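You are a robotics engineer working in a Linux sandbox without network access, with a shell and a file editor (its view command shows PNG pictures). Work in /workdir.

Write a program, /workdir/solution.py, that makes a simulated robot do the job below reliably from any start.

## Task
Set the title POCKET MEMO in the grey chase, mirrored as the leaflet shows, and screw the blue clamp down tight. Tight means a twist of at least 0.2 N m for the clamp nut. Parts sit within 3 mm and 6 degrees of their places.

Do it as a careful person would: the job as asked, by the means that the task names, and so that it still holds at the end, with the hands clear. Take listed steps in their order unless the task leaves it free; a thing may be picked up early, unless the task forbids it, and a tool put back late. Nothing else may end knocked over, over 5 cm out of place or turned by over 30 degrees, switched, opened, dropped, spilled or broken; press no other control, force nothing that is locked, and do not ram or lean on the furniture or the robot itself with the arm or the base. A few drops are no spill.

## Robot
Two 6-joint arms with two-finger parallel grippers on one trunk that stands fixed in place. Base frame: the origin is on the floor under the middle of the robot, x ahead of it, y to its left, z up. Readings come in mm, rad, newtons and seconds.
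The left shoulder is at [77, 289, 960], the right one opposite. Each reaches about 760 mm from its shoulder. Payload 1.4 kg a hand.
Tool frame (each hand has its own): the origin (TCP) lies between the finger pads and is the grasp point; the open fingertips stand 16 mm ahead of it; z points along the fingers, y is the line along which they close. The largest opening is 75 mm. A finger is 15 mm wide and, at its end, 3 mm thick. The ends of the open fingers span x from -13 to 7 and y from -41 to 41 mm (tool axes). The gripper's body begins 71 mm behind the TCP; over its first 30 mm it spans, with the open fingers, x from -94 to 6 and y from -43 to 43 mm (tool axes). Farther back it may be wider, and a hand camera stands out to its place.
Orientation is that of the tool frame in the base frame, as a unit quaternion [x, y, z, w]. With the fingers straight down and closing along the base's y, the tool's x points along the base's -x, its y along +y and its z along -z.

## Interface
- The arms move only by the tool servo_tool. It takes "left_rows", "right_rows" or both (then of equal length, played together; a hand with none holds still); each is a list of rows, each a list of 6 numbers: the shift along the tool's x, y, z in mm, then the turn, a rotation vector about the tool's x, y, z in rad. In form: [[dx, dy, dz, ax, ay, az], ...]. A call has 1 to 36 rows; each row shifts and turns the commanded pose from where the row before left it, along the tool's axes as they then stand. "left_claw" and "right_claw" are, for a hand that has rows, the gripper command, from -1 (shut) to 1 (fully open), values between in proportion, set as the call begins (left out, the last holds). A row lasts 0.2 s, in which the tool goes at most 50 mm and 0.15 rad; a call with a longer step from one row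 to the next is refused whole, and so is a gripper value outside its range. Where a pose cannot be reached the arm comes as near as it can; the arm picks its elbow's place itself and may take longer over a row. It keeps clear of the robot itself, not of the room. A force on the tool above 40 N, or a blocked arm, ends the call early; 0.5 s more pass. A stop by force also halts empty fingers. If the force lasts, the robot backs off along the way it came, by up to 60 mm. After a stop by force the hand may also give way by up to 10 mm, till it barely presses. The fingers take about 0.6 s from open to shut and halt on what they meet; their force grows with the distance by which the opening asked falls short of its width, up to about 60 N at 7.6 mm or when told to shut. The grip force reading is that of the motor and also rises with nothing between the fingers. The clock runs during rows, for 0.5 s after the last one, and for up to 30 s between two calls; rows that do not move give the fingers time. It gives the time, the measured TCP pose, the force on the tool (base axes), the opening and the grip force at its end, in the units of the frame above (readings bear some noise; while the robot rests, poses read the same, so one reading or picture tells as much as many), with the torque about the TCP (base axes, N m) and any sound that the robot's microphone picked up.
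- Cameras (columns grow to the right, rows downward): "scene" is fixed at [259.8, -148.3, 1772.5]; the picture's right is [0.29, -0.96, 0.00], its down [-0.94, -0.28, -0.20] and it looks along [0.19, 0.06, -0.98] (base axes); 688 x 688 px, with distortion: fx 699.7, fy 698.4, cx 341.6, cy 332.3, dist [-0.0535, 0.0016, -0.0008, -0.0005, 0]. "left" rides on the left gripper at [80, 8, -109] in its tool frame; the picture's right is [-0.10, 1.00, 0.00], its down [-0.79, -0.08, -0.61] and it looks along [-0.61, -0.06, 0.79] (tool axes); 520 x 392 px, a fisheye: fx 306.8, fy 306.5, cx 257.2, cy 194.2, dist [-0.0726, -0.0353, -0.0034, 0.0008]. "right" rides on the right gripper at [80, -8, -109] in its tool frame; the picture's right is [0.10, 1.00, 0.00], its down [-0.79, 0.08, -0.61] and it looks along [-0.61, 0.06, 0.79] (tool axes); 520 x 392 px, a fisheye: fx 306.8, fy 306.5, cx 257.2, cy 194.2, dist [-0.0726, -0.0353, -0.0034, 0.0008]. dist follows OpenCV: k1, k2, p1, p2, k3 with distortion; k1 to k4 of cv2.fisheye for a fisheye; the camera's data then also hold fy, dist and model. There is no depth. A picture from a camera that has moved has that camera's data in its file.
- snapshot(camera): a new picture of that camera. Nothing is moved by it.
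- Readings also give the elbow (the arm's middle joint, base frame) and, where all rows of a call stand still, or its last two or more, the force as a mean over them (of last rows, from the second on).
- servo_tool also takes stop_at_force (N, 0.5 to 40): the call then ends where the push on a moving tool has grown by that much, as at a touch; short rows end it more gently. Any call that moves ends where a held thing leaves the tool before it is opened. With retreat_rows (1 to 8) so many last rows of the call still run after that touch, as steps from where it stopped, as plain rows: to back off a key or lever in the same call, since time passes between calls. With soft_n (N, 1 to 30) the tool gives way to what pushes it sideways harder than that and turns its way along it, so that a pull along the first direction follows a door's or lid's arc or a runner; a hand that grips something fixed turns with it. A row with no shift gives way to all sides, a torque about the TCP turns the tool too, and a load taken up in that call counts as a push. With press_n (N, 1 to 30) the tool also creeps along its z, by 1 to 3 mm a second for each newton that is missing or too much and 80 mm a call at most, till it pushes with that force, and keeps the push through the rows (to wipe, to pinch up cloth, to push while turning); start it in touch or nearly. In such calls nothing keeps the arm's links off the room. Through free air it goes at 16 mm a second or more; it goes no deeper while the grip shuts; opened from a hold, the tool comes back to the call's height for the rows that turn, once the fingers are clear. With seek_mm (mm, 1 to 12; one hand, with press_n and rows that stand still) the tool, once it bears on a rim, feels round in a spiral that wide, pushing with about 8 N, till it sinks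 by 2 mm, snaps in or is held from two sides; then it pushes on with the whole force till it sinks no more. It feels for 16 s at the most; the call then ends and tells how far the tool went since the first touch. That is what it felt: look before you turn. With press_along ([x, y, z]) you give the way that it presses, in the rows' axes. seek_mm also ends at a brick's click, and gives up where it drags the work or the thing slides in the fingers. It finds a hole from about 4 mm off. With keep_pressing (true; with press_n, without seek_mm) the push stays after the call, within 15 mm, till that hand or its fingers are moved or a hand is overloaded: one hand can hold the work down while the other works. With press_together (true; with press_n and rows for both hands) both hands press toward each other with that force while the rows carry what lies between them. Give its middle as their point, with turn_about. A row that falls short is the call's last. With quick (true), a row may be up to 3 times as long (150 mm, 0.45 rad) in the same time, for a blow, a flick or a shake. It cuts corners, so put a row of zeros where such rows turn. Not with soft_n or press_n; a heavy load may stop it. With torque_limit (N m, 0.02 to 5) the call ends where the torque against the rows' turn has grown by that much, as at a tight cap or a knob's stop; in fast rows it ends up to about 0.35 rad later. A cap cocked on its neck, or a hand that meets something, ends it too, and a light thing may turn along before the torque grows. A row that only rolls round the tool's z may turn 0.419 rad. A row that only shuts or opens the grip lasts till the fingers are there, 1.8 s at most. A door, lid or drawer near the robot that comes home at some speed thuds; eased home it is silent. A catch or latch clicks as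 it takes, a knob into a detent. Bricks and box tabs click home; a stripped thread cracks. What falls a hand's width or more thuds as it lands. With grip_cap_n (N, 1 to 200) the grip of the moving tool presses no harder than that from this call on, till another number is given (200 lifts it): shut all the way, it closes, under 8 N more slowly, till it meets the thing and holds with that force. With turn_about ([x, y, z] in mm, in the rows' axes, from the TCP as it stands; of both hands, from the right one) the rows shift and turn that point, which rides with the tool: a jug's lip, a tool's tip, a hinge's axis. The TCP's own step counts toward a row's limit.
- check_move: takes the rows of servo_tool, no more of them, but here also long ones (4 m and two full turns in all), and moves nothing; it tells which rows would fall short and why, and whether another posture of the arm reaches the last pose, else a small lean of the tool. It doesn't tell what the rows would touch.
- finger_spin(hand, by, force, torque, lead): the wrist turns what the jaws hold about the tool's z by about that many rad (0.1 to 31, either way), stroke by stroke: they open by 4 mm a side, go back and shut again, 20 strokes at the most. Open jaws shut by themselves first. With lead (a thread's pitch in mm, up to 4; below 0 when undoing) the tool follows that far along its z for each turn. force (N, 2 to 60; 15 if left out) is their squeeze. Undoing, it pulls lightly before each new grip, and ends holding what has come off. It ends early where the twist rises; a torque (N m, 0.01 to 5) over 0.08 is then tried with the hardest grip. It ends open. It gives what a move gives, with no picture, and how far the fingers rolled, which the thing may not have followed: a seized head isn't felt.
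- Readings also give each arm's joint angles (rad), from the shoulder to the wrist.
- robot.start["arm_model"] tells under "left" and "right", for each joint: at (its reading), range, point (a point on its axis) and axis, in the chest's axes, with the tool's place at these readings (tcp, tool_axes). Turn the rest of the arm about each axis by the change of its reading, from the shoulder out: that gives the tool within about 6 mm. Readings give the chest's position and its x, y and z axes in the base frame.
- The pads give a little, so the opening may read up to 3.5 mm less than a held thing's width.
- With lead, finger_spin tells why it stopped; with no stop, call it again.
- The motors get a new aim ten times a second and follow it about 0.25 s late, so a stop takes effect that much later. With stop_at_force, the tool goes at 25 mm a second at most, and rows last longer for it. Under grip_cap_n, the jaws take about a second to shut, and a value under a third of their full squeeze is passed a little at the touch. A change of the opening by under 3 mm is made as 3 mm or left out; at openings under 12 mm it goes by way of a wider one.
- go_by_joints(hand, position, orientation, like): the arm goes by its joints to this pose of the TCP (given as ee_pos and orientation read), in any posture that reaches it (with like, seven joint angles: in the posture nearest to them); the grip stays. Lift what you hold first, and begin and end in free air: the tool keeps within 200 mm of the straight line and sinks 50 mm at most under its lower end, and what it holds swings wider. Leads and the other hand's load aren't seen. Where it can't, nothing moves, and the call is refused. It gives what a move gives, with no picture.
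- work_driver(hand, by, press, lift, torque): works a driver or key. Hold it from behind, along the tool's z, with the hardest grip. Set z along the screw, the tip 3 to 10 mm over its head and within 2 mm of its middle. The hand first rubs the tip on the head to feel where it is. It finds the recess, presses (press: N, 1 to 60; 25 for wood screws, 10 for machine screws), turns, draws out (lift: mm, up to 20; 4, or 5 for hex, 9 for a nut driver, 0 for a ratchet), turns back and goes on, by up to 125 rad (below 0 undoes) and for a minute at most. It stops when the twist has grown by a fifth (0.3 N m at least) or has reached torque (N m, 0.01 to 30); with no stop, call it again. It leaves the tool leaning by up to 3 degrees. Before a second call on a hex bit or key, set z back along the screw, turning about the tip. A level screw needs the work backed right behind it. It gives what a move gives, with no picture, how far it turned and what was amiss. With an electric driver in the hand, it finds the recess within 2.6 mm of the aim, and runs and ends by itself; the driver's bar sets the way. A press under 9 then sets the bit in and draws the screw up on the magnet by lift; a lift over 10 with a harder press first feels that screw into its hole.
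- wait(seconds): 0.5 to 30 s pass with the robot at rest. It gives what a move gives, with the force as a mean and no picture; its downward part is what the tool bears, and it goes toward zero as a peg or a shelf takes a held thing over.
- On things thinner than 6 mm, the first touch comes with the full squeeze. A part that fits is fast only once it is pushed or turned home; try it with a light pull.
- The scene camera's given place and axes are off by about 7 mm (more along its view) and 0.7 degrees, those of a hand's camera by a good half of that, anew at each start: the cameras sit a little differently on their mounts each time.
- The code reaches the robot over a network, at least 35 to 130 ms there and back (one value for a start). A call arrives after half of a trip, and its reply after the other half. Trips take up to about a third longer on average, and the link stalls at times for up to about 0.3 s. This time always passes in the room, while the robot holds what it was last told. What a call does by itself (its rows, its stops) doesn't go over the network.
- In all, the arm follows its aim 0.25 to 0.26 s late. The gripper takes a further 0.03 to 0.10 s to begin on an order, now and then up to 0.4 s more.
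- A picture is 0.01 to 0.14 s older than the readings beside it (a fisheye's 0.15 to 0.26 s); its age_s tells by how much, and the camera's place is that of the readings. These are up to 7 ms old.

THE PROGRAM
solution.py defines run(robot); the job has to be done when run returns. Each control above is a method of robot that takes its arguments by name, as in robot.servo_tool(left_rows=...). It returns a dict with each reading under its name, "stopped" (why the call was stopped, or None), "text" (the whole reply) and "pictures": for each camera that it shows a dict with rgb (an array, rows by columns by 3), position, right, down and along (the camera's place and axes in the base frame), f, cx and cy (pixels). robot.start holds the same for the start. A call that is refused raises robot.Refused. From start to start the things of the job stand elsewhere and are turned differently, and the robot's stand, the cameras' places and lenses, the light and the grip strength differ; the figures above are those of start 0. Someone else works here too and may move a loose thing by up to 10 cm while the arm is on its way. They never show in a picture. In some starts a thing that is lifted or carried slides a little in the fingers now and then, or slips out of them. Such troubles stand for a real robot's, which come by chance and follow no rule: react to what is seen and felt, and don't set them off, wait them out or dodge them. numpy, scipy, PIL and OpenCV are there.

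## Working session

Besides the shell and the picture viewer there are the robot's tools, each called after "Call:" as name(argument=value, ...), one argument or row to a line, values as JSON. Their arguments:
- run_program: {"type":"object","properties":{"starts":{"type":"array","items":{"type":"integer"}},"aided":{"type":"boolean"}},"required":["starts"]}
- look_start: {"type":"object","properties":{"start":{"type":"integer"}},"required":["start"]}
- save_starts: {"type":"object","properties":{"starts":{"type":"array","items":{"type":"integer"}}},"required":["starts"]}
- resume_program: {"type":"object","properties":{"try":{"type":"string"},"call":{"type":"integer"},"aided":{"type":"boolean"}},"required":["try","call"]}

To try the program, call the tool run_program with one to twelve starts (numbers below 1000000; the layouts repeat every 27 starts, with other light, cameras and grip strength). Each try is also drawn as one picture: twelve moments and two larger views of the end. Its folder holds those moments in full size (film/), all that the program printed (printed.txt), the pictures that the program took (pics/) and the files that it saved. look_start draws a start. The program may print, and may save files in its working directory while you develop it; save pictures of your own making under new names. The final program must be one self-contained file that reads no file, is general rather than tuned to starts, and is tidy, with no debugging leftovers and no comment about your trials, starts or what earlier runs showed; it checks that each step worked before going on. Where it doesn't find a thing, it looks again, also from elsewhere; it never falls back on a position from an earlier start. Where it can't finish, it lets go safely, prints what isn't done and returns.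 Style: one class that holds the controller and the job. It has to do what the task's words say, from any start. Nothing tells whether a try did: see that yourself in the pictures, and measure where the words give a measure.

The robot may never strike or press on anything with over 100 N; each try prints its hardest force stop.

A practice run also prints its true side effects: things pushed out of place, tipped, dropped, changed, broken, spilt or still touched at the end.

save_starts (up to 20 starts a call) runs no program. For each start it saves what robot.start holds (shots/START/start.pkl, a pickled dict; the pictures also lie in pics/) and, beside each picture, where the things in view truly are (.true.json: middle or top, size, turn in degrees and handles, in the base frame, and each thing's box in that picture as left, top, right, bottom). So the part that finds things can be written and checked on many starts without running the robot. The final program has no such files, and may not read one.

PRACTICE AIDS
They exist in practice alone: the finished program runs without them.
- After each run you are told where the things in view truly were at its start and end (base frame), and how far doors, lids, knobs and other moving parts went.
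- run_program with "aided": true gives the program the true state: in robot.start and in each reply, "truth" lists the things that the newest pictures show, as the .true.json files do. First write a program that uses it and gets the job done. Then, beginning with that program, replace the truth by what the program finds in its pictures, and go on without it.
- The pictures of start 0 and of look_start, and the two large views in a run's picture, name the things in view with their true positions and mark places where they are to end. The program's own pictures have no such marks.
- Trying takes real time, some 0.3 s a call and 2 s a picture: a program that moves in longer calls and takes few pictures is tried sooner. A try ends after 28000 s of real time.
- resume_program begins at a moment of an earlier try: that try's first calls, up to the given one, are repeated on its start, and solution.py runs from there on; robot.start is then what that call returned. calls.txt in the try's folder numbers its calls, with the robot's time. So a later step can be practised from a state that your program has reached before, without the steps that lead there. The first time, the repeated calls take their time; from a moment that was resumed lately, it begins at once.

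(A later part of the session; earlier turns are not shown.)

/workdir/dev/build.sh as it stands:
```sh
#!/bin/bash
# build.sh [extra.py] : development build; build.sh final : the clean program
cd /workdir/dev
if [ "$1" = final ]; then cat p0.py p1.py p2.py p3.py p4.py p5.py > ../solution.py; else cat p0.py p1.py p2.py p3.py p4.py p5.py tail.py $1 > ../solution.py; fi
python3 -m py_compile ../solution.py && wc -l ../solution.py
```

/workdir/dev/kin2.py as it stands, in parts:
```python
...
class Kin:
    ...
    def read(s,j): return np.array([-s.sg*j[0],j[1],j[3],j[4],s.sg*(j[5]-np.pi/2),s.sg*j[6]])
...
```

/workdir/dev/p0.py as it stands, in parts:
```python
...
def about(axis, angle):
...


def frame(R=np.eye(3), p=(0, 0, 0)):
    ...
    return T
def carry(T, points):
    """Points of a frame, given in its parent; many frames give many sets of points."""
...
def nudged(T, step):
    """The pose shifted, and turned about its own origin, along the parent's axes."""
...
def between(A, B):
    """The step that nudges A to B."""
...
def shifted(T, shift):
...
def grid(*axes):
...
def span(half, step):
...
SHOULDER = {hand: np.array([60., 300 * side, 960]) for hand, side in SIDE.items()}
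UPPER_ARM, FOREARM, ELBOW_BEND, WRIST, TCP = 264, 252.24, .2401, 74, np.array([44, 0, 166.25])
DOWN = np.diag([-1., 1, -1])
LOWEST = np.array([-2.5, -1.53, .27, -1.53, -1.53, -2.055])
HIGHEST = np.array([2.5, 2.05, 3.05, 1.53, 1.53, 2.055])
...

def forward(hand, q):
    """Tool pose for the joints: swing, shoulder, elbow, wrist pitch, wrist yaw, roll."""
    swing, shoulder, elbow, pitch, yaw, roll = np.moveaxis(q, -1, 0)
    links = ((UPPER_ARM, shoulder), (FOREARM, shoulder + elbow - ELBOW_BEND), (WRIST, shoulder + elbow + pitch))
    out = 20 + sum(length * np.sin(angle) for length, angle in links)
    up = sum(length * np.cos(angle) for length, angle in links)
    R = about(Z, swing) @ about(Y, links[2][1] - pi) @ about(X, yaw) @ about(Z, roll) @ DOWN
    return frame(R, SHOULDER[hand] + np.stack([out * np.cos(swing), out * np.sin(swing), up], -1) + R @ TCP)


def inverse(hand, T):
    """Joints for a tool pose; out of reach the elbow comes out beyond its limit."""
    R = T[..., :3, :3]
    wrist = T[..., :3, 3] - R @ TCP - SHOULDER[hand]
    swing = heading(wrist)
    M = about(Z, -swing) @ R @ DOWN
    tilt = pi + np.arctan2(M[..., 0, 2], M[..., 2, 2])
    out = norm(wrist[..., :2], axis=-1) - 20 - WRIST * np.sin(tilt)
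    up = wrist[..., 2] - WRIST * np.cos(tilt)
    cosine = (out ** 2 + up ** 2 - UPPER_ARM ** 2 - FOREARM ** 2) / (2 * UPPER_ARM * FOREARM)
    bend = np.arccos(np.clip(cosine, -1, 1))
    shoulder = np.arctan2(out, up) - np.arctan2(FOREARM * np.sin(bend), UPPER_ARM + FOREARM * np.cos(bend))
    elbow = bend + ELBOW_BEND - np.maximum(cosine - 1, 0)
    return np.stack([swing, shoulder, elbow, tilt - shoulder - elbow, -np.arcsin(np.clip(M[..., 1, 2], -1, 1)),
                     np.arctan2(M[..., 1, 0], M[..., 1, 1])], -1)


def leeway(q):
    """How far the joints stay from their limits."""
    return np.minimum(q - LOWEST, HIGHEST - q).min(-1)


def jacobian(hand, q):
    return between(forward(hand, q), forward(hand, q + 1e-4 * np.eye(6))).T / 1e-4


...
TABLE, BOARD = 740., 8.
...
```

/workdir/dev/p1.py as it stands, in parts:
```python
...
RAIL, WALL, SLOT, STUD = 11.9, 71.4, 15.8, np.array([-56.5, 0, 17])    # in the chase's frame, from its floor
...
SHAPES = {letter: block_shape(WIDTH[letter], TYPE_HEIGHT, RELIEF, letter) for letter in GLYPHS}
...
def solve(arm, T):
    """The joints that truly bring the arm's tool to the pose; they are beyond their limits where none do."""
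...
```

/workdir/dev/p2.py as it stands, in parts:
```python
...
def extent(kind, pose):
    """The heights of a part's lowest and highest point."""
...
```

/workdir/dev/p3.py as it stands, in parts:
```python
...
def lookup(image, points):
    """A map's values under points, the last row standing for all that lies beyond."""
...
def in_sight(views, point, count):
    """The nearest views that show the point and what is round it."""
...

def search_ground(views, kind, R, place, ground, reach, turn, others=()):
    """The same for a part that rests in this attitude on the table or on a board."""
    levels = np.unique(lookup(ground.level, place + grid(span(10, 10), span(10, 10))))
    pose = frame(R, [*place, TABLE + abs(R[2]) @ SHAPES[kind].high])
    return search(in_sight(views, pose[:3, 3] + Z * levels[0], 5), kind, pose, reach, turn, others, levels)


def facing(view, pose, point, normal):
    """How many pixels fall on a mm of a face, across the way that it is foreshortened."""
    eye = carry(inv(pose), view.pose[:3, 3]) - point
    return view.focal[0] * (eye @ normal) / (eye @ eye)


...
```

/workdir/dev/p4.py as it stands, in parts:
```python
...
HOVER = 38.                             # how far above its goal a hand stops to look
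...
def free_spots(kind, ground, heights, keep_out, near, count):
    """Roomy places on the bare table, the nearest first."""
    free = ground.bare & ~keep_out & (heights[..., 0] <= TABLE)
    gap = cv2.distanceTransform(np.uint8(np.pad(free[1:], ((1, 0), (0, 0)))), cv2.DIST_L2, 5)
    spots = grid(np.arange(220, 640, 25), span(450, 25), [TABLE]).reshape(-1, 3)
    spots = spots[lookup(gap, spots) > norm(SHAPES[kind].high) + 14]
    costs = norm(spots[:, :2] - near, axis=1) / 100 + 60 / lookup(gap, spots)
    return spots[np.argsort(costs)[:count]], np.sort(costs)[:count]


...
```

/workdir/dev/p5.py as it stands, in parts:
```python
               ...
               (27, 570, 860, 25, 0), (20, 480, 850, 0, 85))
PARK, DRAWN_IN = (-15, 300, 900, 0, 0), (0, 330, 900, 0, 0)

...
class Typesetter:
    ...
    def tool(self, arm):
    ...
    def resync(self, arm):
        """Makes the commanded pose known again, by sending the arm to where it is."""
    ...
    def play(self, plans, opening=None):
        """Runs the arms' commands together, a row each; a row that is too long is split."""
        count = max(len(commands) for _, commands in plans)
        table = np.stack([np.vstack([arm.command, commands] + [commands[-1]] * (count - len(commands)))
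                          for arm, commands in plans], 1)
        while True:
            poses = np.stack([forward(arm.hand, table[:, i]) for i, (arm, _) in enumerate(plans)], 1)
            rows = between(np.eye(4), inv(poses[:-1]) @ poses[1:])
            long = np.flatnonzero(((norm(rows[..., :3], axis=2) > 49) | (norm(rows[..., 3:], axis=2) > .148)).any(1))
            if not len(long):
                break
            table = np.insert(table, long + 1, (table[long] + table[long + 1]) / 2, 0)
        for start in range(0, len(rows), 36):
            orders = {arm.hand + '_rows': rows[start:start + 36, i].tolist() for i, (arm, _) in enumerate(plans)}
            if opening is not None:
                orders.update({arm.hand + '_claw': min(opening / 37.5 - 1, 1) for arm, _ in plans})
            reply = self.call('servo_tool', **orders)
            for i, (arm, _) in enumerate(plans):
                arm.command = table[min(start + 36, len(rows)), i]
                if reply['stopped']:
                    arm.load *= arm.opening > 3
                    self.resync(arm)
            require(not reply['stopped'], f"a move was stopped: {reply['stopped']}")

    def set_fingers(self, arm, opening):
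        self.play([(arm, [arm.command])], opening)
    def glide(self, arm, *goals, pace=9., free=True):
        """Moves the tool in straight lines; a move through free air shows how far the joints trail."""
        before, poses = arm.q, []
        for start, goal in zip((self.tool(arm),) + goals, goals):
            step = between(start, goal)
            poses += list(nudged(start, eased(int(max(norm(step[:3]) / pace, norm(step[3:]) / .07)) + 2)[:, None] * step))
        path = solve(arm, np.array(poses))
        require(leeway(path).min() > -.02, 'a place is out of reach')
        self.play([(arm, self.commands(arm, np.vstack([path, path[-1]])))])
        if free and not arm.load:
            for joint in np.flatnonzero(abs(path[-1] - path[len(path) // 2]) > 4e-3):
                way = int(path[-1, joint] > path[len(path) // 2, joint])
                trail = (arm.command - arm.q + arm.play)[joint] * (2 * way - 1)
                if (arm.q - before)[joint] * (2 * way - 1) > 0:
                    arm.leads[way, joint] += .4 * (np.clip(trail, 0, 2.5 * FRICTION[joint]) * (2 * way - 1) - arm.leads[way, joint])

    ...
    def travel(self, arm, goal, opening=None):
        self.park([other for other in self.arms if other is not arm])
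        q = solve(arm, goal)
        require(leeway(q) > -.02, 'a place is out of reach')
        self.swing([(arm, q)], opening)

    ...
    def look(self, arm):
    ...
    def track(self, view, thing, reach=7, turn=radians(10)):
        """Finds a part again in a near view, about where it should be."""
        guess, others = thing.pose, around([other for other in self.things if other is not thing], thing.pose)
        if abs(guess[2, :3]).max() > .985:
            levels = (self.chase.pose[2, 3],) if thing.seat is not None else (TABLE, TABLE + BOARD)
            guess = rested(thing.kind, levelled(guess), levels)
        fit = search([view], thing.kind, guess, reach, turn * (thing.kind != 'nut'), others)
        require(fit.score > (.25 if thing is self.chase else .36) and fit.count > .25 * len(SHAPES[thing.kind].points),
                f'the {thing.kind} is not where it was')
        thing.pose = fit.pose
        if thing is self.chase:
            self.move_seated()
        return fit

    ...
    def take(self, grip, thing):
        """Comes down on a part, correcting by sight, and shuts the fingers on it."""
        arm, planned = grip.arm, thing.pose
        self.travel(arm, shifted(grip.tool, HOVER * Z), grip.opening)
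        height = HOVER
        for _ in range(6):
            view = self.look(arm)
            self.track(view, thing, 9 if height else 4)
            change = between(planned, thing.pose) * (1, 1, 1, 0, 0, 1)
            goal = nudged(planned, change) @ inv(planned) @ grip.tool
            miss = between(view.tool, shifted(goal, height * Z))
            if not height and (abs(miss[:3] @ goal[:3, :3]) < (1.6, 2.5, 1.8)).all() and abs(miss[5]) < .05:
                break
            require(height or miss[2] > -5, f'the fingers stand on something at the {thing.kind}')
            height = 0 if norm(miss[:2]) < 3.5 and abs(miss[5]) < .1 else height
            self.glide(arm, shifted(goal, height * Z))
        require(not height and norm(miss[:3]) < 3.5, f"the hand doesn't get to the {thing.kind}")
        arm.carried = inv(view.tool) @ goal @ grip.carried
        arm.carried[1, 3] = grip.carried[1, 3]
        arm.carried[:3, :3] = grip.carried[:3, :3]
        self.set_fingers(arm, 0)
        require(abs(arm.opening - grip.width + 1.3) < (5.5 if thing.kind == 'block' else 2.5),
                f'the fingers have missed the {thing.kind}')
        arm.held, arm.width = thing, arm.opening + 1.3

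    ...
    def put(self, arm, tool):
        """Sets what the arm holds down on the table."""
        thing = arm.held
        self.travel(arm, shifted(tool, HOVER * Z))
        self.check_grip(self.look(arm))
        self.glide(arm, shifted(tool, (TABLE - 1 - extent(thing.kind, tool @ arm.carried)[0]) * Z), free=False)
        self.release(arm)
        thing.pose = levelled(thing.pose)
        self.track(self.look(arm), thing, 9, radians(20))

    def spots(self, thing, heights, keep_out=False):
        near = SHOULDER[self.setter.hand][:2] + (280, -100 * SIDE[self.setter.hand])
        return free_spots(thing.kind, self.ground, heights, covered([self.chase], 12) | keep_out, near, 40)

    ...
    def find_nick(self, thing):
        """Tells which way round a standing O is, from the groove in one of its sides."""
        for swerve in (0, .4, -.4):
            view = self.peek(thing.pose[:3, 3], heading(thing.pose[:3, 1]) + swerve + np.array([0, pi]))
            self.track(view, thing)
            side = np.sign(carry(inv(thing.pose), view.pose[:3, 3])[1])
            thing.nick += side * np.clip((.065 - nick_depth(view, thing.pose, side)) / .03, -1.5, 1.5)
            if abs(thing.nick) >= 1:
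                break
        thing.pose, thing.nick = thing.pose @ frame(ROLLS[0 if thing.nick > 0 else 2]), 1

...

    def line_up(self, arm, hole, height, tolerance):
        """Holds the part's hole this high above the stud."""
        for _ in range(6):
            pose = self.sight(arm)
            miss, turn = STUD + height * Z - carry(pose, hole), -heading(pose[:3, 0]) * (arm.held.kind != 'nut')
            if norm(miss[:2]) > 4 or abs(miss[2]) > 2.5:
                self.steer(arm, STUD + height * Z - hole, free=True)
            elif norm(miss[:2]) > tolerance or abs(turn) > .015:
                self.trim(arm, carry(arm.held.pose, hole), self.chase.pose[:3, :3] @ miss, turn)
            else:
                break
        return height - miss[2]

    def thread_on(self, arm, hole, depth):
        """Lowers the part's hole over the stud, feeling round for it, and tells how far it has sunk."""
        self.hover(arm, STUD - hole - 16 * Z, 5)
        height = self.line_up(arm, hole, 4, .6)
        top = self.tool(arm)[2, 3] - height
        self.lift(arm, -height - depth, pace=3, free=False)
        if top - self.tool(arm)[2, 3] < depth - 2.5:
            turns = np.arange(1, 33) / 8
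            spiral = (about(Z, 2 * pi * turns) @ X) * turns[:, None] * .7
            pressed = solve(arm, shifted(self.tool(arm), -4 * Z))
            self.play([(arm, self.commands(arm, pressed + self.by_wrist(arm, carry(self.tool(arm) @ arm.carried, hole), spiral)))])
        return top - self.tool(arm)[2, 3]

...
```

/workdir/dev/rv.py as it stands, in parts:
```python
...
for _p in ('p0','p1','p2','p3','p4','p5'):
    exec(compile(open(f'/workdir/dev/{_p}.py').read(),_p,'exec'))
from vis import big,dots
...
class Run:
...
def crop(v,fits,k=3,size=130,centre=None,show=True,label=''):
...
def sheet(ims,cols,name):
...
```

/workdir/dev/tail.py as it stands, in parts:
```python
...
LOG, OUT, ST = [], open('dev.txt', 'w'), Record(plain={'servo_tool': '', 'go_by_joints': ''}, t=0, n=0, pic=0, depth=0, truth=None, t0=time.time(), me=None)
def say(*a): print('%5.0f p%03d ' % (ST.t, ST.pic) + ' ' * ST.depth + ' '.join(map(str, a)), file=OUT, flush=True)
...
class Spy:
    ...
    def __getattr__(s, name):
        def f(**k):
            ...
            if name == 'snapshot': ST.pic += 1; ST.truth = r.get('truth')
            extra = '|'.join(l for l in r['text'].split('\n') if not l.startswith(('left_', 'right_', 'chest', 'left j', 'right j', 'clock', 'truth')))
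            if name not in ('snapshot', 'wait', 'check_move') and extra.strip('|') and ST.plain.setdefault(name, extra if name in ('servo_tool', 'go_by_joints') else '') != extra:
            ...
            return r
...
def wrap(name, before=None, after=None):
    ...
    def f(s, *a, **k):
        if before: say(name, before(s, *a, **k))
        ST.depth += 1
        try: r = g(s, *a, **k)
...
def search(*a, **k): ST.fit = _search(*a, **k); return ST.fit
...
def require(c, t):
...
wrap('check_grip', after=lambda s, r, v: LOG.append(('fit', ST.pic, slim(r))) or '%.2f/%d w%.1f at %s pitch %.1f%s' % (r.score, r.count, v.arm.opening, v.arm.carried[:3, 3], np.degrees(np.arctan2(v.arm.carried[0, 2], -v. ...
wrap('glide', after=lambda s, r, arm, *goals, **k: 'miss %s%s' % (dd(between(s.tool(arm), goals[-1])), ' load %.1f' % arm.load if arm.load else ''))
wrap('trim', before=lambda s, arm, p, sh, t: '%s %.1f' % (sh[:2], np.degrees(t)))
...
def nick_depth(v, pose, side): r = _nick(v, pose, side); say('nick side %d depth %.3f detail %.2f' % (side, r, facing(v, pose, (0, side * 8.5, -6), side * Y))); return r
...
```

```bash
cd /workdir/dev; cat > ed.py <<'EOF'
"""tiny editor: with F('p5.py') as f: f.rep(a,b); f.cut(a,b,new)"""
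class F:
    def __init__(s,n): s.n='/workdir/dev/'+n; s.s=open(s.n).read()
    def __enter__(s): return s
    def __exit__(s,e,*a):
        if e is None: open(s.n,'w').write(s.s)
    def rep(s,a,b,every=False):
        assert s.s.count(a)==1 or every and a in s.s,(s.s.count(a),a)
        s.s=s.s.replace(a,b)
    def cut(s,a,b,new):
        i=s.s.index(a); j=s.s.index(b,i) if b else len(s.s); s.s=s.s[:i]+new+s.s[j:]
EOF
python3 - <<'EOF'
from ed import F
with F('p0.py') as f:
    f.cut("def forward(","def inverse(",'''def wrist_place(q):
    """The wrist from the shoulder, for the joints: swing, shoulder, elbow, wrist pitch, wrist yaw, roll."""
    angles = np.cumsum(q[..., 1:4], -1) - (0, ELBOW_BEND, 0)
    out, up = 20 + np.sin(angles) @ (UPPER_ARM, FOREARM, WRIST), np.cos(angles) @ (UPPER_ARM, FOREARM, WRIST)
    return np.stack([out * np.cos(q[..., 0]), out * np.sin(q[..., 0]), up], -1)


def forward(hand, q):
    R = about(Z, q[..., 0]) @ about(Y, q[..., 1:4].sum(-1) - pi) @ about(X, q[..., 4]) @ about(Z, q[..., 5]) @ DOWN
    return frame(R, SHOULDER[hand] + wrist_place(q) + R @ TCP)


''')
    f.cut("def leeway(","def jacobian(",'''def leeway(q):
    """How far the joints stay from their limits, the elbow from straight and the wrist from the trunk."""
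    bend = q[..., 2] - ELBOW_BEND
    return np.minimum.reduce([np.minimum(q - LOWEST, HIGHEST - q)[..., [0, 1, 3, 4, 5]].min(-1),
                              .3 * bend * np.maximum(bend, .3) - .1 * (bend < 0), (wrist_place(q)[..., 0] - 147) / 400])


''')
with F('p3.py') as f:
    f.cut("def search_ground(","def facing(",'''def levels_near(ground, place):
    """The heights above the table at which something may rest about here."""
    return np.unique(lookup(ground.level, place[:2] + grid(span(10, 10), span(10, 10))))


def search_ground(views, kind, R, place, ground, reach, turn, others=()):
    """The same for a part that rests in this attitude on the table or on a board."""
    levels = levels_near(ground, place)
    pose = frame(R, [*place, TABLE + abs(R[2]) @ SHAPES[kind].high])
    return search(in_sight(views, pose[:3, 3] + Z * levels[0], 5), kind, pose, reach, turn, others, levels)


''')
with F('p4.py') as f:
    f.rep("grid(np.arange(220, 640, 25), span(450, 25), [TABLE])","grid(np.arange(240, 640, 28), span(448, 28), [TABLE])")
with F('p5.py') as f:
    f.rep("PARK, DRAWN_IN = (-15,","PARK, DRAWN_IN = (-25,")
    f.rep("levels = (self.chase.pose[2, 3],) if thing.seat is not None else (TABLE, TABLE + BOARD)","levels = [self.chase.pose[2, 3]] if thing.seat is not None else TABLE + levels_near(self.ground, guess[:3, 3])")
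    f.rep("(5.5 if thing.kind == 'block' else 2.5)","(5.5 if thing.kind == 'block' else 3.3)")
    f.rep("(.065 - nick_depth(view, thing.pose, side)) / .03","(.035 - nick_depth(view, thing.pose, side)) / .035")
    f.rep("keep_out, near, 40)","keep_out, near, 60)")
    f.cut("        height = HOVER\n        for _ in range(6):","        arm.carried = inv(view.tool) @ goal",'''        height, tolerance = HOVER, np.array([1.6, 2.5, 1.8])
        for _ in range(7):
            view = self.look(arm)
            self.track(view, thing, 9 if height else 4)
            change = between(planned, thing.pose) * (1, 1, 1, 0, 0, 1)
            goal = nudged(planned, change) @ inv(planned) @ grip.tool
            miss = between(view.tool, shifted(goal, height * Z))
            if not height:
                if (abs(miss[:3] @ goal[:3, :3]) < tolerance).all() and abs(miss[5]) < .05:
                    break
                require(miss[2] > -7, f'the fingers stand on something at the {thing.kind}')
                tolerance += .8
            height = 0 if norm(miss[:2]) < 4 and abs(miss[5]) < .1 else height
            self.glide(arm, shifted(goal, height * Z))
        else:
            require(False, f"the hand doesn't get to the {thing.kind}")
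''')
    f.rep("""        self.glide(arm, shifted(tool, (TABLE - 1 - extent(thing.kind, tool @ arm.carried)[0]) * Z), free=False)
""","""        for depth in (1, 3):
            self.glide(arm, shifted(tool, (TABLE - depth - extent(thing.kind, tool @ arm.carried)[0]) * Z), free=False)
            if extent(thing.kind, self.tool(arm) @ arm.carried)[0] < TABLE + 2:
                break
""")
    f.rep("""        require(leeway(path).min() > -.02, 'a place is out of reach')
""","""        require(leeway(path[-1]) > min(leeway(before), 0) - .03, 'a place is out of reach')
""")
    f.rep("require(leeway(q) > -.02,","require(leeway(q) > -.03,")
    f.rep("""                arm.command = table[min(start + 36, len(rows)), i]
                if reply['stopped']:
                    arm.load *= arm.opening > 3
                    self.resync(arm)
            require(not reply['stopped'], f"a move was stopped: {reply['stopped']}")
""","""                arm.command = table[min(start + 36, len(rows)), i]
            astray = [arm for arm, _ in plans if reply['stopped'] or abs(arm.command - arm.q).max() > .3 + arm.load / 40]
            for arm in astray:
                arm.load *= arm.opening > 3
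                self.resync(arm)
            require(not astray, reply['stopped'] or 'an arm has not followed its way')
""")
    f.rep("    def line_up(self, arm, hole, height, tolerance):","    def line_up(self, arm, hole, height, tolerance=.6):")
    f.rep("self.line_up(arm, hole, 4, .6)","self.line_up(arm, hole, 8 if arm.held.kind == 'clamp' else 4)")
with F('tail.py') as f:
    f.rep("wrap('glide', after=lambda s, r, arm, *goals, **k: 'miss","wrap('glide', before=lambda s, arm, *g, **k: setattr(ST, 'q0', arm.q), after=lambda s, r, arm, *goals, **k: LOG.append(('glide', ST.pic, arm.hand, ST.q0, arm.q, arm.command, k.get('free', True), arm.load, solve(arm, goals[-1]))) or 'miss")
    f.rep("        if before: say(name, before(s, *a, **k))","        t = before and before(s, *a, **k)\n        if t: say(name, t)")
EOF
cat > x1.py <<'EOF'
_seats = seats
def seats(): s = list(_seats()); return s[12:]
MAXREC = 3
EOF
./build.sh x1.py
```

```text
1799 ../solution.py
```

Call:
run_program(
  starts=[1,11,19,23],
  aided=true,
)

```text
start 1: the program ran to its end; ended at 411 s after 294 calls; force stops 0; side effects: none; picture: runs/016_start1/film.png
truly, at the start (base frame, mm): type chase middle [465.0, 76.0, 755.0], turned -90.0 degrees; letter p block middle [365.0, -81.0, 752.0], turned 108.0 degrees; letter o block middle [288.0, 88.0, 752.0], turned 180.0 degrees; letter c block middle [486.0, -64.0, 760.0], turned -114.0 degrees; letter k block middle [511.0, 292.0, 760.0], turned -151.0 degrees; letter e block middle [564.0, -9.0, 752.0], turned -169.0 degrees; letter t block middle [411.0, 243.0, 760.0], turned 125.0 degrees; type spacer middle [590.0, 78.0, 750.0], turned -55.0 degrees; letter m block middle [584.0, 236.0, 752.0], turned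 164.0 degrees; letter e block middle [441.0, -243.0, 752.0], turned -67.0 degrees; letter m block middle [647.0, 106.0, 752.0], turned 87.0 degrees; letter o block middle [584.0, 147.0, 752.0], turned 65.0 degrees; type spacer middle [603.0, 114.0, 750.0], turned -67.0 degrees; line clamp middle [381.0, 28.0, 750.0], turned -175.0 degrees; clamp nut middle [638.0, -53.0, 746.0], turned 10.0 degrees; letter f block middle [447.0, -168.0, 760.0], turned -90.0 degrees
truly, at the end (base frame, mm): type chase middle [392.0, 136.0, 755.0], turned 169.0 degrees; letter p block middle [365.0, -81.0, 752.0], turned 108.0 degrees; letter o block middle [288.0, 88.0, 752.0], turned 180.0 degrees; letter c block middle [486.0, -64.0, 760.0], turned -114.0 degrees; letter k block middle [511.0, 292.0, 760.0], turned -151.0 degrees; letter e block middle [564.0, -9.0, 752.0], turned -169.0 degrees; letter t block middle [411.0, 243.0, 760.0], turned 125.0 degrees; type spacer middle [590.0, 78.0, 750.0], turned -55.0 degrees; letter m block middle [584.0, 236.0, 752.0], turned 164.0 degrees; letter e block middle [441.0, -243.0, 752.0], turned -67.0 degrees; letter m block middle [647.0, 106.0, 752.0], turned 87.0 degrees; letter o block middle [584.0, 147.0, 752.0], turned 65.0 degrees; type spacer middle [603.0, 114.0, 750.0], turned -67.0 degrees; line clamp middle [381.0, 28.0, 750.0], turned -175.0 degrees; clamp nut middle [638.0, -53.0, 746.0], turned 10.0 degrees; type board middle [495.0, -120.0, 746.0], turned -90.0 degrees
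Trying again: stopped in row 10 (right hand): the arm was blocked; the commanded pose is now the measured one
Trying again: the hand doesn't get to the clamp
Trying again: the hand doesn't get to the clamp

start 11: the program ran to its end; ended at 352 s after 264 calls; force stops 0; side effects: none; picture: runs/016_start11/film.png
truly, at the start (base frame, mm): type chase middle [457.0, -21.0, 755.0], turned -96.0 degrees; letter p block middle [602.0, -148.0, 752.0], turned 110.0 degrees; letter o block middle [340.0, -211.0, 752.0], turned 52.0 degrees; letter c block middle [504.0, -158.0, 760.0], turned -113.0 degrees; letter k block middle [540.0, 44.0, 752.0], turned -46.0 degrees; letter e block middle [376.0, 164.0, 752.0], turned -38.0 degrees; letter t block middle [579.0, -79.0, 752.0], turned -128.0 degrees; type spacer middle [560.0, -11.0, 750.0], turned 55.0 degrees; letter m block middle [441.0, 150.0, 760.0], turned -16.0 degrees; letter e block middle [488.0, 114.0, 760.0], turned -96.0 degrees; letter m block middle [526.0, -53.0, 752.0], turned 0.0 degrees; letter o block middle [601.0, -4.0, 752.0], turned -57.0 degrees; type spacer middle [425.0, 108.0, 758.0], turned 74.0 degrees; line clamp middle [334.0, -49.0, 750.0], turned -97.0 degrees; clamp nut middle [379.0, -126.0, 746.0], turned 21.0 degrees; letter f block middle [447.0, -268.0, 760.0], turned -90.0 degrees
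truly, at the end (base frame, mm): type chase middle [243.0, 17.0, 755.0], turned -120.0 degrees; letter p block middle [602.0, -148.0, 752.0], turned 110.0 degrees; letter o block middle [340.0, -211.0, 752.0], turned 52.0 degrees; letter c block middle [504.0, -158.0, 760.0], turned -113.0 degrees; letter k block middle [540.0, 44.0, 752.0], turned -46.0 degrees; letter e block middle [376.0, 164.0, 752.0], turned -38.0 degrees; letter t block middle [579.0, -79.0, 752.0], turned -128.0 degrees; type spacer middle [560.0, -11.0, 750.0], turned 55.0 degrees; letter m block middle [441.0, 150.0, 760.0], turned -16.0 degrees; letter e block middle [488.0, 114.0, 760.0], turned -96.0 degrees; letter m block middle [526.0, -53.0, 752.0], turned 0.0 degrees; letter o block middle [601.0, -4.0, 752.0], turned -57.0 degrees; type spacer middle [425.0, 108.0, 758.0], turned 74.0 degrees; line clamp middle [262.0, 50.0, 764.0], turned -121.0 degrees; clamp nut middle [271.0, 66.0, 771.0], turned 82.0 degrees; letter f block middle [447.0, -268.0, 760.0], turned -90.0 degrees
Trying again: stopped in row 8 (right hand): the held thing left the tool; the commanded pose is now the measured one
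Trying again: the chase is not where it was
Trying again: no nut is in sight

start 19: the program ran to its end; ended at 475 s after 346 calls; force stops 0; side effects: none; picture: runs/016_start19/film.png
truly, at the start (base frame, mm): type chase middle [378.0, 57.0, 755.0], turned 138.0 degrees; letter p block middle [476.0, -63.0, 752.0], turned -131.0 degrees; letter o block middle [518.0, -220.0, 760.0], turned -112.0 degrees; letter c block middle [508.0, -22.0, 752.0], turned 62.0 degrees; letter k block middle [529.0, 238.0, 760.0], turned 87.0 degrees; letter e block middle [487.0, 126.0, 752.0], turned -175.0 degrees; letter t block middle [642.0, -22.0, 752.0], turned -26.0 degrees; type spacer middle [361.0, 224.0, 750.0], turned 8.0 degrees; letter m block middle [634.0, 162.0, 752.0], turned -8.0 degrees; letter e block middle [326.0, -71.0, 752.0], turned 118.0 degrees; letter m block middle [348.0, -163.0, 752.0], turned 55.0 degrees; letter o block middle [489.0, 34.0, 752.0], turned -74.0 degrees; type spacer middle [502.0, 78.0, 750.0], turned -76.0 degrees; line clamp middle [580.0, 63.0, 750.0], turned -53.0 degrees; clamp nut middle [594.0, -30.0, 746.0], turned 106.0 degrees; letter r block middle [495.0, 230.0, 760.0], turned -90.0 degrees
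truly, at the end (base frame, mm): type chase middle [378.0, 57.0, 755.0], turned 138.0 degrees; letter p block middle [476.0, -63.0, 752.0], turned -131.0 degrees; letter o block middle [518.0, -220.0, 760.0], turned -112.0 degrees; letter c block middle [508.0, -22.0, 752.0], turned 62.0 degrees; letter k block middle [529.0, 238.0, 760.0], turned 87.0 degrees; letter e block middle [487.0, 126.0, 752.0], turned -175.0 degrees; letter t block middle [642.0, -22.0, 752.0], turned -26.0 degrees; type spacer middle [361.0, 224.0, 750.0], turned 8.0 degrees; letter m block middle [634.0, 162.0, 752.0], turned -8.0 degrees; letter e block middle [326.0, -71.0, 752.0], turned 118.0 degrees; letter m block middle [348.0, -163.0, 752.0], turned 55.0 degrees; letter o block middle [489.0, 34.0, 752.0], turned -74.0 degrees; type spacer middle [502.0, 78.0, 750.0], turned -76.0 degrees; line clamp middle [407.0, 30.0, 764.0], turned 137.0 degrees; clamp nut middle [399.0, -48.0, 746.0], turned -88.0 degrees; type board middle [470.0, -178.0, 746.0], turned -88.0 degrees
Trying again: the chase is not where it was
Trying again: the nut is not where it was
Trying again: the nut is not where it was

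start 23: the program ran to its end; ended at 347 s after 287 calls; force stops 0; side effects: none; picture: runs/016_start23/film.png
truly, at the start (base frame, mm): type chase middle [343.0, 96.0, 755.0], turned 178.0 degrees; letter p block middle [473.0, -309.0, 752.0], turned 107.0 degrees; letter o block middle [622.0, 120.0, 752.0], turned 110.0 degrees; letter c block middle [431.0, 16.0, 752.0], turned -146.0 degrees; letter k block middle [635.0, 179.0, 752.0], turned -2.0 degrees; letter e block middle [484.0, 43.0, 752.0], turned 47.0 degrees; letter t block middle [510.0, 0.0, 752.0], turned 6.0 degrees; type spacer middle [482.0, 89.0, 750.0], turned -58.0 degrees; letter m block middle [432.0, 279.0, 760.0], turned -165.0 degrees; letter e block middle [299.0, 186.0, 752.0], turned 132.0 degrees; letter m block middle [526.0, 37.0, 752.0], turned 156.0 degrees; letter o block middle [442.0, 177.0, 760.0], turned -58.0 degrees; type spacer middle [601.0, 53.0, 750.0], turned -34.0 degrees; line clamp middle [625.0, -87.0, 750.0], turned 74.0 degrees; clamp nut middle [520.0, 95.0, 746.0], turned 90.0 degrees; letter f block middle [447.0, -218.0, 760.0], turned -90.0 degrees
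truly, at the end (base frame, mm): type chase middle [343.0, 96.0, 755.0], turned 178.0 degrees; letter p block middle [473.0, -309.0, 752.0], turned 107.0 degrees; letter o block middle [622.0, 120.0, 752.0], turned 110.0 degrees; letter c block middle [431.0, 16.0, 752.0], turned -146.0 degrees; letter k block middle [635.0, 179.0, 752.0], turned -2.0 degrees; letter e block middle [484.0, 43.0, 752.0], turned 47.0 degrees; letter t block middle [510.0, 0.0, 752.0], turned 6.0 degrees; type spacer middle [482.0, 89.0, 750.0], turned -58.0 degrees; letter m block middle [432.0, 279.0, 760.0], turned -165.0 degrees; letter e block middle [299.0, 186.0, 752.0], turned 132.0 degrees; letter m block middle [526.0, 37.0, 752.0], turned 156.0 degrees; letter o block middle [442.0, 177.0, 760.0], turned -58.0 degrees; type spacer middle [601.0, 53.0, 750.0], turned -34.0 degrees; line clamp middle [381.0, 95.0, 764.0], turned 178.0 degrees; clamp nut middle [520.0, 95.0, 746.0], turned 90.0 degrees; letter f block middle [447.0, -218.0, 760.0], turned -90.0 degrees
Trying again: the clamp is not where it was
Trying again: no clamp is in sight
Trying again: no clamp is in sight
```

```bash
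cd /workdir; W=330 dev/d 016 11 | grep -v 'glide miss' | awk '/set_clamp/{f=1} f' | grep -v 'track clamp\|track nut\|check_grip' | head -90
```

```text
124 p029 set_clamp ======== call 81
124 p029 take clamp right (334.1 -48.8 749.6 y-97.7 t0.0) tool (331.0 -71.6 768.2 y-97.7 t0.0) open 64 cost 0.0 call 81
138 p032 SAYS servo_tool stopped in row 8 (right hand): the held thing left the tool; the commanded pose is now the measured one
139 p032 TROUBLE stopped in row 8 (right hand): the held thing left the tool; the commanded pose is now the measured one lastfit 0.63/163
202 p056 find_all call 153
202 p056 set_clamp ======== call 153
202 p056 take clamp right (335.8 -59.1 749.6 y-101.9 t0.0) tool (331.1 -81.6 768.2 y-101.9 t0.0) open 64 cost 0.0 call 153
248 p061 track chase 0.34/273 (243.2 18.3 753.8 y-120.2 t0.4) T:cha [-0.2 -1.3 1.2] y-120 t0
248 p061 sight [-37.0 -0.6 37.9|-0.4 4.3 0.6]
249 p062 track chase 0.36/278 (243.3 18.2 753.6 y-120.5 t0.4) T:cha [-0.3 -1.2 1.4] y-120 t0
249 p062 sight [-37.1 -1.0 38.1|-0.4 4.4 0.8]
251 p062 steer to [-38.5 0. 35. ] lack [-0.1 0.7 2.1]
252 p063 track chase 0.34/263 (242.7 17.8 753.6 y-120.2 t0.3) T:cha [ 0.3 -0.8 1.4] y-120 t0
252 p063 sight [-39.1 0.4 33.0|0.2 0.1 -0.4]
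252 p063 trim [-0.8 -0.2] 0.4
255 p064 track chase 0.32/264 (242.8 18.0 752.7 y-120.2 t0.3) T:cha [ 0.2 -1. 2.3] y-120 t0
255 p064 sight [-38.9 -0.5 32.6|0.5 -0.4 -0.1]
257 p064 thread_on sunk 8.9
258 p065 track chase 0.35/250 (242.7 18.4 753.6 y-120.3 t0.3) T:cha [ 0.3 -1.4 1.4] y-120 t0
258 p065 sight [-37.7 -0.1 19.4|-0.1 -0.2 0.2]
260 p065 steer to [-38.5 0. 8. ] lack [-0.2 0.4 -3.8]
267 p066 track chase 0.36/327 (242.7 19.4 752.8 y-119.5 t0.1) T:cha [ 0.3 -2.4 2.2] y-120 t0
267 p066 confirm clamp OFF [0.7 0.7 1.1|0.0 0.3 -1.3]
267 p066 set_nut ======== call 188
267 p066 take nut right (379.4 -125.3 746.2 y180.0 t0.0) tool (379.4 -125.3 758.7 y180.0 t0.0) open 40 cost 0.0 call 188
285 p070 TROUBLE the chase is not where it was lastfit 0.44/191
351 p094 find_all call 264
351 p094 set_nut ======== call 264
351 p094 TROUBLE no nut is in sight lastfit 0.18/234
351 p094 END real 404 s cpu 68 calls 264 [array([[ -8., -22., -16., -10., -10., -13.],
```

```bash
cd /workdir; for s in 19 23; do W=250 dev/d 016 $s | grep -v 'glide miss' | awk '/set_clamp/{f=1} f' | grep -v 'track nut\|check_grip\|track chase' | head -42; done; W=200 dev/d 016 1 28 66 | head -30
```

```text
55 p024 set_clamp ======== call 56
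55 p024 take clamp left (580.6 62.3 749.3 y-52.8 t0.1) tool (592.1 47.1 762.2 y127.2 t39.0) open 70 cost 2.0 call 56
83 p025 track clamp 0.65/149 (578.9 64.0 749.3 y-52.8 t0.6) T:cla [ 1.1 -1. 0.7] y-53 t0
87 p026 track clamp 0.61/167 (579.0 63.3 749.0 y-53.0 t0.7) T:cla [ 1. -0.3 1. ] y-53 t0
92 p027 put (290.6 180.4 763.7 y70.3 t39.0)
106 p029 track clamp 0.61/174 (291.1 196.7 750.6 y-109.1 t0.3) T:cla [-0.1 2.3 -0.6] y-109 t0
106 p029 take clamp left (291.1 196.7 750.6 y-109.1 t0.0) tool (283.6 174.9 769.2 y-109.1 t0.0) open 64 cost 0.0 call 77
115 p030 track clamp 0.61/165 (290.9 197.3 749.7 y-109.1 t0.3) T:cla [0.1 1.7 0.3] y-109 t0
118 p031 track clamp 0.55/157 (290.5 197.1 749.4 y-108.9 t0.5) T:cla [0.5 1.9 0.6] y-109 t0
121 p032 track clamp 0.60/145 (291.3 197.7 749.6 y-109.2 t0.3) T:cla [-0.3 1.3 0.4] y-109 t0
133 p034 sight [-35.3 -0.2 38.6|0.0 -4.4 0.5]
134 p035 sight [-35.8 -0.0 38.2|0.0 -4.2 0.2]
134 p035 trim [ 2.5 -2.4] -0.2
137 p036 sight [-38.6 0.1 37.1|-0.1 -3.5 -0.2]
147 p036 thread_on sunk 4.7
148 p037 sight [-36.8 0.4 26.1|0.0 0.2 -0.9]
153 p038 sight [-44.6 0.3 40.0|-0.2 0.2 0.5]
155 p038 steer to [-38.5 0. 43. ] lack [-1. 0.5 5.7]
156 p039 sight [-37.6 0.1 36.7|-0.2 -0.2 -0.2]
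157 p040 sight [-39.3 -0.1 36.3|-0.3 -0.0 -0.1]
157 p040 trim [-0.7 0.4] 0.1
160 p041 sight [-39.6 -0.2 35.3|-0.2 -0.1 -0.0]
160 p041 trim [-1. 0.6] 0.0
163 p042 sight [-40.7 -0.3 34.6|-0.3 0.2 -0.0]
163 p042 trim [-1.9 1.2] 0.0
166 p043 sight [-36.4 -0.4 34.3|-0.2 -0.4 0.3]
166 p043 trim [ 1.2 -1.9] -0.3
169 p044 sight [-41.0 0.1 33.3|-0.0 0.9 -0.8]
169 p044 trim [-1.7 2. ] 0.8
172 p045 sight [-33.8 -0.4 33.9|-0.3 0.1 0.6]
174 p045 steer to [-38.5 0. 35. ] lack [-1.5 0.7 3.7]
183 p045 thread_on sunk 2.7
184 p046 sight [-36.5 -0.9 23.1|0.1 2.8 -0.9]
186 p046 steer to [-38.5 0. 8. ] lack [-1.6 0. -8.8]
191 p047 sight [-36.8 0.7 42.1|0.1 7.3 0.6]
192 p048 sight [-37.8 1.1 42.3|-0.0 7.9 0.4]
194 p048 steer to [-38.5 0. 35. ] lack [ 1.4 -0.2 1.8]
195 p049 sight [-40.1 -0.3 32.3|0.1 0.6 -0.6]
195 p049 trim [-1.3 1.1] 0.6
198 p050 sight [-41.4 -0.8 31.3|-0.3 0.5 0.4]
200 p050 steer to [-38.5 0. 35. ] lack [2.3 0.4 1.7]
201 p051 sight [-40.6 -0.0 32.5|-0.1 0.7 -0.3]
54 p024 set_clamp ======== call 58
54 p024 take clamp right (626.2 -86.6 749.6 y74.4 t0.2) tool (625.4 -61.1 761.9 y176.4 t45.0) open 34 cost 3.2 call 58
85 p025 track clamp 0.75/187 (625.5 -86.2 749.8 y74.1 t0.0) T:cla [-0.5 -0.8 0.2] y74 t0
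88 p026 track clamp 0.68/177 (625.3 -86.4 749.6 y74.2 t0.3) T:cla [-0.3 -0.6 0.4] y74 t0
92 p027 put (327.4 236.7 762.1 y-136.3 t44.8)
105 p029 track clamp 0.50/191 (352.6 227.4 750.8 y135.2 t0.7) T:cla [-2.6 -4.4 -0.8] y135 t0
105 p029 take clamp left (352.6 227.4 750.8 y135.2 t0.0) tool (336.3 243.6 769.4 y135.2 t0.0) open 64 cost 0.0 call 79
116 p030 track clamp 0.70/166 (350.1 222.6 749.7 y134.9 t0.2) T:cla [-0.1 0.4 0.3] y135 t0
118 p031 track clamp 0.66/165 (350.7 222.9 750.3 y134.7 t0.3) T:cla [-0.7 0.1 -0.3] y135 t0
122 p032 track clamp 0.59/161 (350.1 222.8 749.5 y134.9 t0.4) T:cla [-0.1 0.2 0.5] y135 t0
124 p033 track clamp 0.62/162 (350.9 222.0 750.2 y134.8 t0.5) T:cla [-0.9 1. -0.2] y135 t0
134 p035 sight [-39.4 -1.1 41.3|-0.2 0.5 -0.1]
135 p036 sight [-39.9 -1.3 41.9|-0.3 0.4 -0.1]
136 p036 steer to [-38.5 0. 35. ] lack [-0.3 1.4 2.6]
138 p037 sight [-42.8 -2.0 32.2|-0.4 -0.2 0.1]
139 p037 steer to [-38.5 0. 35. ] lack [-1.4 2.7 4. ]
140 p038 sight [-37.9 -3.5 30.9|-0.7 -0.3 0.5]
142 p038 steer to [-38.5 0. 35. ] lack [1.7 0.9 2.4]
143 p039 sight [-43.0 -1.1 32.7|-0.4 -0.0 0.1]
144 p039 steer to [-38.5 0. 35. ] lack [-1.5 2.3 4.3]
145 p040 sight [-38.2 -2.8 31.2|-0.6 -0.3 0.4]
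147 p040 steer to [-38.5 0. 35. ] lack [0.6 1. 0.8]
148 p041 sight [-36.8 -0.6 33.7|-0.3 -0.1 -0.2]
148 p041 trim [ 1.6 -0.6] 0.2
159 p041 thread_on sunk 1.4
160 p042 sight [-39.5 0.0 26.8|-0.1 0.8 -0.1]
164 p043 sight [-34.8 -2.5 40.1|-0.5 0.1 0.0]
166 p044 sight [-35.3 -2.4 40.0|-0.5 0.2 -0.1]
167 p044 steer to [-38.5 0. 35. ] lack [0.7 1.5 2.6]
168 p045 sight [-38.1 -1.4 32.1|-0.3 0.2 0.0]
170 p045 steer to [-38.5 0. 35. ] lack [0.6 1. 1.3]
171 p046 sight [-36.3 -1.0 34.3|-0.3 0.1 -0.1]
171 p046 trim [ 2.1 -1.1] 0.1
174 p047 sight [-42.7 1.4 33.9|0.3 1.0 -0.0]
175 p047 steer to [-38.5 0. 35. ] lack [ 0.7 0.2 -0.4]
176 p048 sight [-34.6 0.1 34.7|-0.2 0.2 0.2]
176 p048 trim [ 3.9 -0.1] -0.2
179 p049 sight [-35.9 -0.4 34.4|-0.3 0.9 0.2]
179 p049 trim [ 2.4 -0.7] -0.2
190 p049 thread_on sunk 1.0
191 p050 sight [-37.1 0.1 25.8|-0.2 1.8 -0.7]
195 p051 sight [-40.3 -0.1 40.7|-0.5 0.1 0.7]
100 p028 track chase 0.27/383 (464.8 82.3 752.7 y-89.5 t0.5) T:cha [ 0.2 -6.3 2.3] y-90 t0
106 p028 SAYS servo_tool stops so far: 1|stopped in row 10 (right hand): the arm was blocked; the commanded pose is now the measured one
107 p028 SAYS go_by_joints {'hand': 'right'} stops so far: 1
107 p028 TROUBLE stopped in row 10 (right hand): the arm was blocked; the commanded pose is now the measured one lastfit 0.27/383
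108 p028 SAYS servo_tool {'right_claw': -0.30666666666666664} stops so far: 1
110 p028 SAYS servo_tool stops so far: 1
110 p028 glide miss [0.3 -0.1 3.2|-0.0 -0.0 -0.0]
115 p028 SAYS servo_tool stops so far: 1
118 p028 SAYS servo_tool {'left_claw': 1.0, 'right_claw': 1.0} stops so far: 1
122 p030 SAYS servo_tool {'left_claw': 1.0, 'right_claw': 1.0} stops so far: 1
125 p032 SAYS servo_tool {'left_claw': 1.0, 'right_claw': 1.0} stops so far: 1
130 p034 SAYS servo_tool {'left_claw': 1.0, 'right_claw': 1.0} stops so far: 1
134 p036 SAYS servo_tool {'left_claw': 1.0, 'right_claw': 1.0} stops so far: 1
140 p038 SAYS servo_tool {'left_claw': 1.0, 'right_claw': 1.0} stops so far: 1
147 p040 SAYS servo_tool {'left_claw': 1.0, 'right_claw': 1.0} stops so far: 1
150 p042 SAYS servo_tool {'left_claw': 1.0, 'right_claw': 1.0} stops so far: 1
154 p044 SAYS servo_tool {'left_claw': 1.0, 'right_claw': 1.0} stops so far: 1
158 p046 SAYS servo_tool {'left_claw': 1.0, 'right_claw': 1.0} stops so far: 1
161 p048 SAYS servo_tool {'left_claw': 1.0, 'right_claw': 1.0} stops so far: 1
167 p050 SAYS servo_tool {'left_claw': 1.0, 'right_claw': 1.0} stops so far: 1
168 p052 find_all call 132
168 p052 carry_chase lift 39 to (381.6 146.2 772.3 y169.3 t33.0)
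168 p052 take chase right (450.6 61.1 752.9 y-90.8 t0.4) tool (450.5 47.1 772.3 y-90.8 t33.0) open 25 cost 3.3 call 132
199 p052 SAYS servo_tool stops so far: 1
205 p052 SAYS servo_tool {'right_claw': np.float64(-0.31466666666666665)} stops so far: 1
207 p053 track chase 0.30/336 (450.4 62.5 753.5 y-90.3 t0.2) T:cha [ 0.6 -3.5 1.5] y-91 t0
209 p053 SAYS servo_tool stops so far: 1
209 p053 glide miss [-0.8 1.1 -0.8|0.3 -0.1 0.1]
210 p054 track chase 0.28/370 (450.2 63.3 752.9 y-90.3 t0.6) T:cha [ 0.8 -4.3 2.1] y-91 t0
211 p054 SAYS servo_tool {'right_claw': -1.0} stops so far: 1
```

```bash
cd /workdir/dev; sed -i "s/'clock', 'truth'))/'clock', 'truth', 'stops so'))/" tail.py; cat > a.py <<'EOF'
from rv import *
rows=[]
for d in sorted(glob.glob('/workdir/runs/016*')):
    L=pickle.load(open(d+'/log.pkl','rb'));held={}
    for l in L:
        if l[0]=='view': held[l[2].arm.hand]=l[2].arm.held
        if l[0]=='glide' and l[6] and not l[7]:
            _,n,h,q0,q,c,free,load,g=l
            rows.append((d[-2:],h,q0,q,c,g,held.get(h) is not None))
for j in range(6):
  for way in (-1,1):
    out=[]
    for key in sorted(set((r[0],r[1]) for r in rows)):
        S=[r for r in rows if (r[0],r[1])==key and not r[6] and (r[3]-r[2])[j]*way>.002]
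        t=np.array([(r[4]-r[3])[j]*1e3 for r in S])
        if len(t)>2: out.append('%s%s %.0f±%.0f(%d)'%(key[0],key[1][0],t.mean(),t.std(),len(t)))
    print(j,way,*out)
for j in (1,2,3):
  for way in (-1,1):
    S=[r for r in rows if not r[6] and (r[3]-r[2])[j]*way>.002]
    A=np.array([[1,norm(wrist_place(r[3])[:2])/100-4,np.log10(abs(r[3]-r[2])[j]/.02),np.sin(r[3][1:4].sum())] for r in S]);t=np.array([(r[4]-r[3])[j]*1e3 for r in S])
    w=np.linalg.lstsq(A,t,rcond=None)[0];print(j,way,len(t),w,'sd',t.std().round(1),'res',(t-A@w).std().round(1))
EOF
python3 a.py
```

```text
0 -1 23l -9±2(3)
0 1 11r 6±1(4) 19l -2±4(4) t1l 7±5(6)
1 -1 11r -28±6(5) 19l -25±8(6) 19r -32±5(3) 23l -25±3(3) t1l -19±0(3)
1 1 11r 18±4(5) 19l 20±5(4) t1l 27±4(8) t1r 24±2(3)
2 -1 11r -12±4(6) 19l -21±6(6) t1l -38±4(9) t1r -18±7(4)
2 1 11r 14±5(5) 19l 5±3(4) 19r 22±2(3) t1l -9±7(3)
3 -1 11r -15±5(6) 19l -3±3(4) 19r -17±5(3) 23l -9±3(3) t1l -15±11(9)
3 1 11r 9±2(6) 19l 10±7(6) t1l 2±18(12) t1r 9±8(4)
4 -1 19r -8±2(3)
4 1 t1l 23±1(4)
5 -1 t1l 13±2(3)
5 1 11r 10±2(4) 19l 8±3(3) t1l 15±3(6) t1r 9±1(3)
1 -1 23 [-26.65  -5.95  -2.45   0.95] sd 7.9 res 5.7
1 1 24 [22.77  4.69 -0.74 -6.15] sd 5.3 res 4.6
2 -1 29 [-25.79  -1.06  13.31   7.4 ] sd 11.3 res 9.8
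2 1 20 [  9.51   0.13 -18.89  20.92] sd 10.9 res 7.9
3 -1 28 [-12.6   -6.67   0.6    3.54] sd 8.9 res 7.6
3 1 32 [ 6.01 -2.14  6.76  2.97] sd 12.9 res 11.8
```

```bash
cd /workdir/dev; python3 - <<'EOF'
from rv import *
ims=[]
for r,n in (('016_start11',64),('016_start11',65),('016_start11',66),('016_start11',70),('016_start19',37),('016_start19',46),('016_start23',42),('016_start23',50)):
    R=Run(r);v=R.view(n);ch=v.things[0]
    ims.append(crop(v,[],4,76,centre=carry(ch.pose,STUD),label=r[-2:]+' %d'%n))
sheet(ims,4,'r')
R=Run('016_start11');ims=[]
for n in (64,70): v=R.view(n);ims.append(crop(v,R.fits.get(n,[]),1,0,show=False))
sheet(ims,2,'s')
EOF
```

```text
(no output)
```

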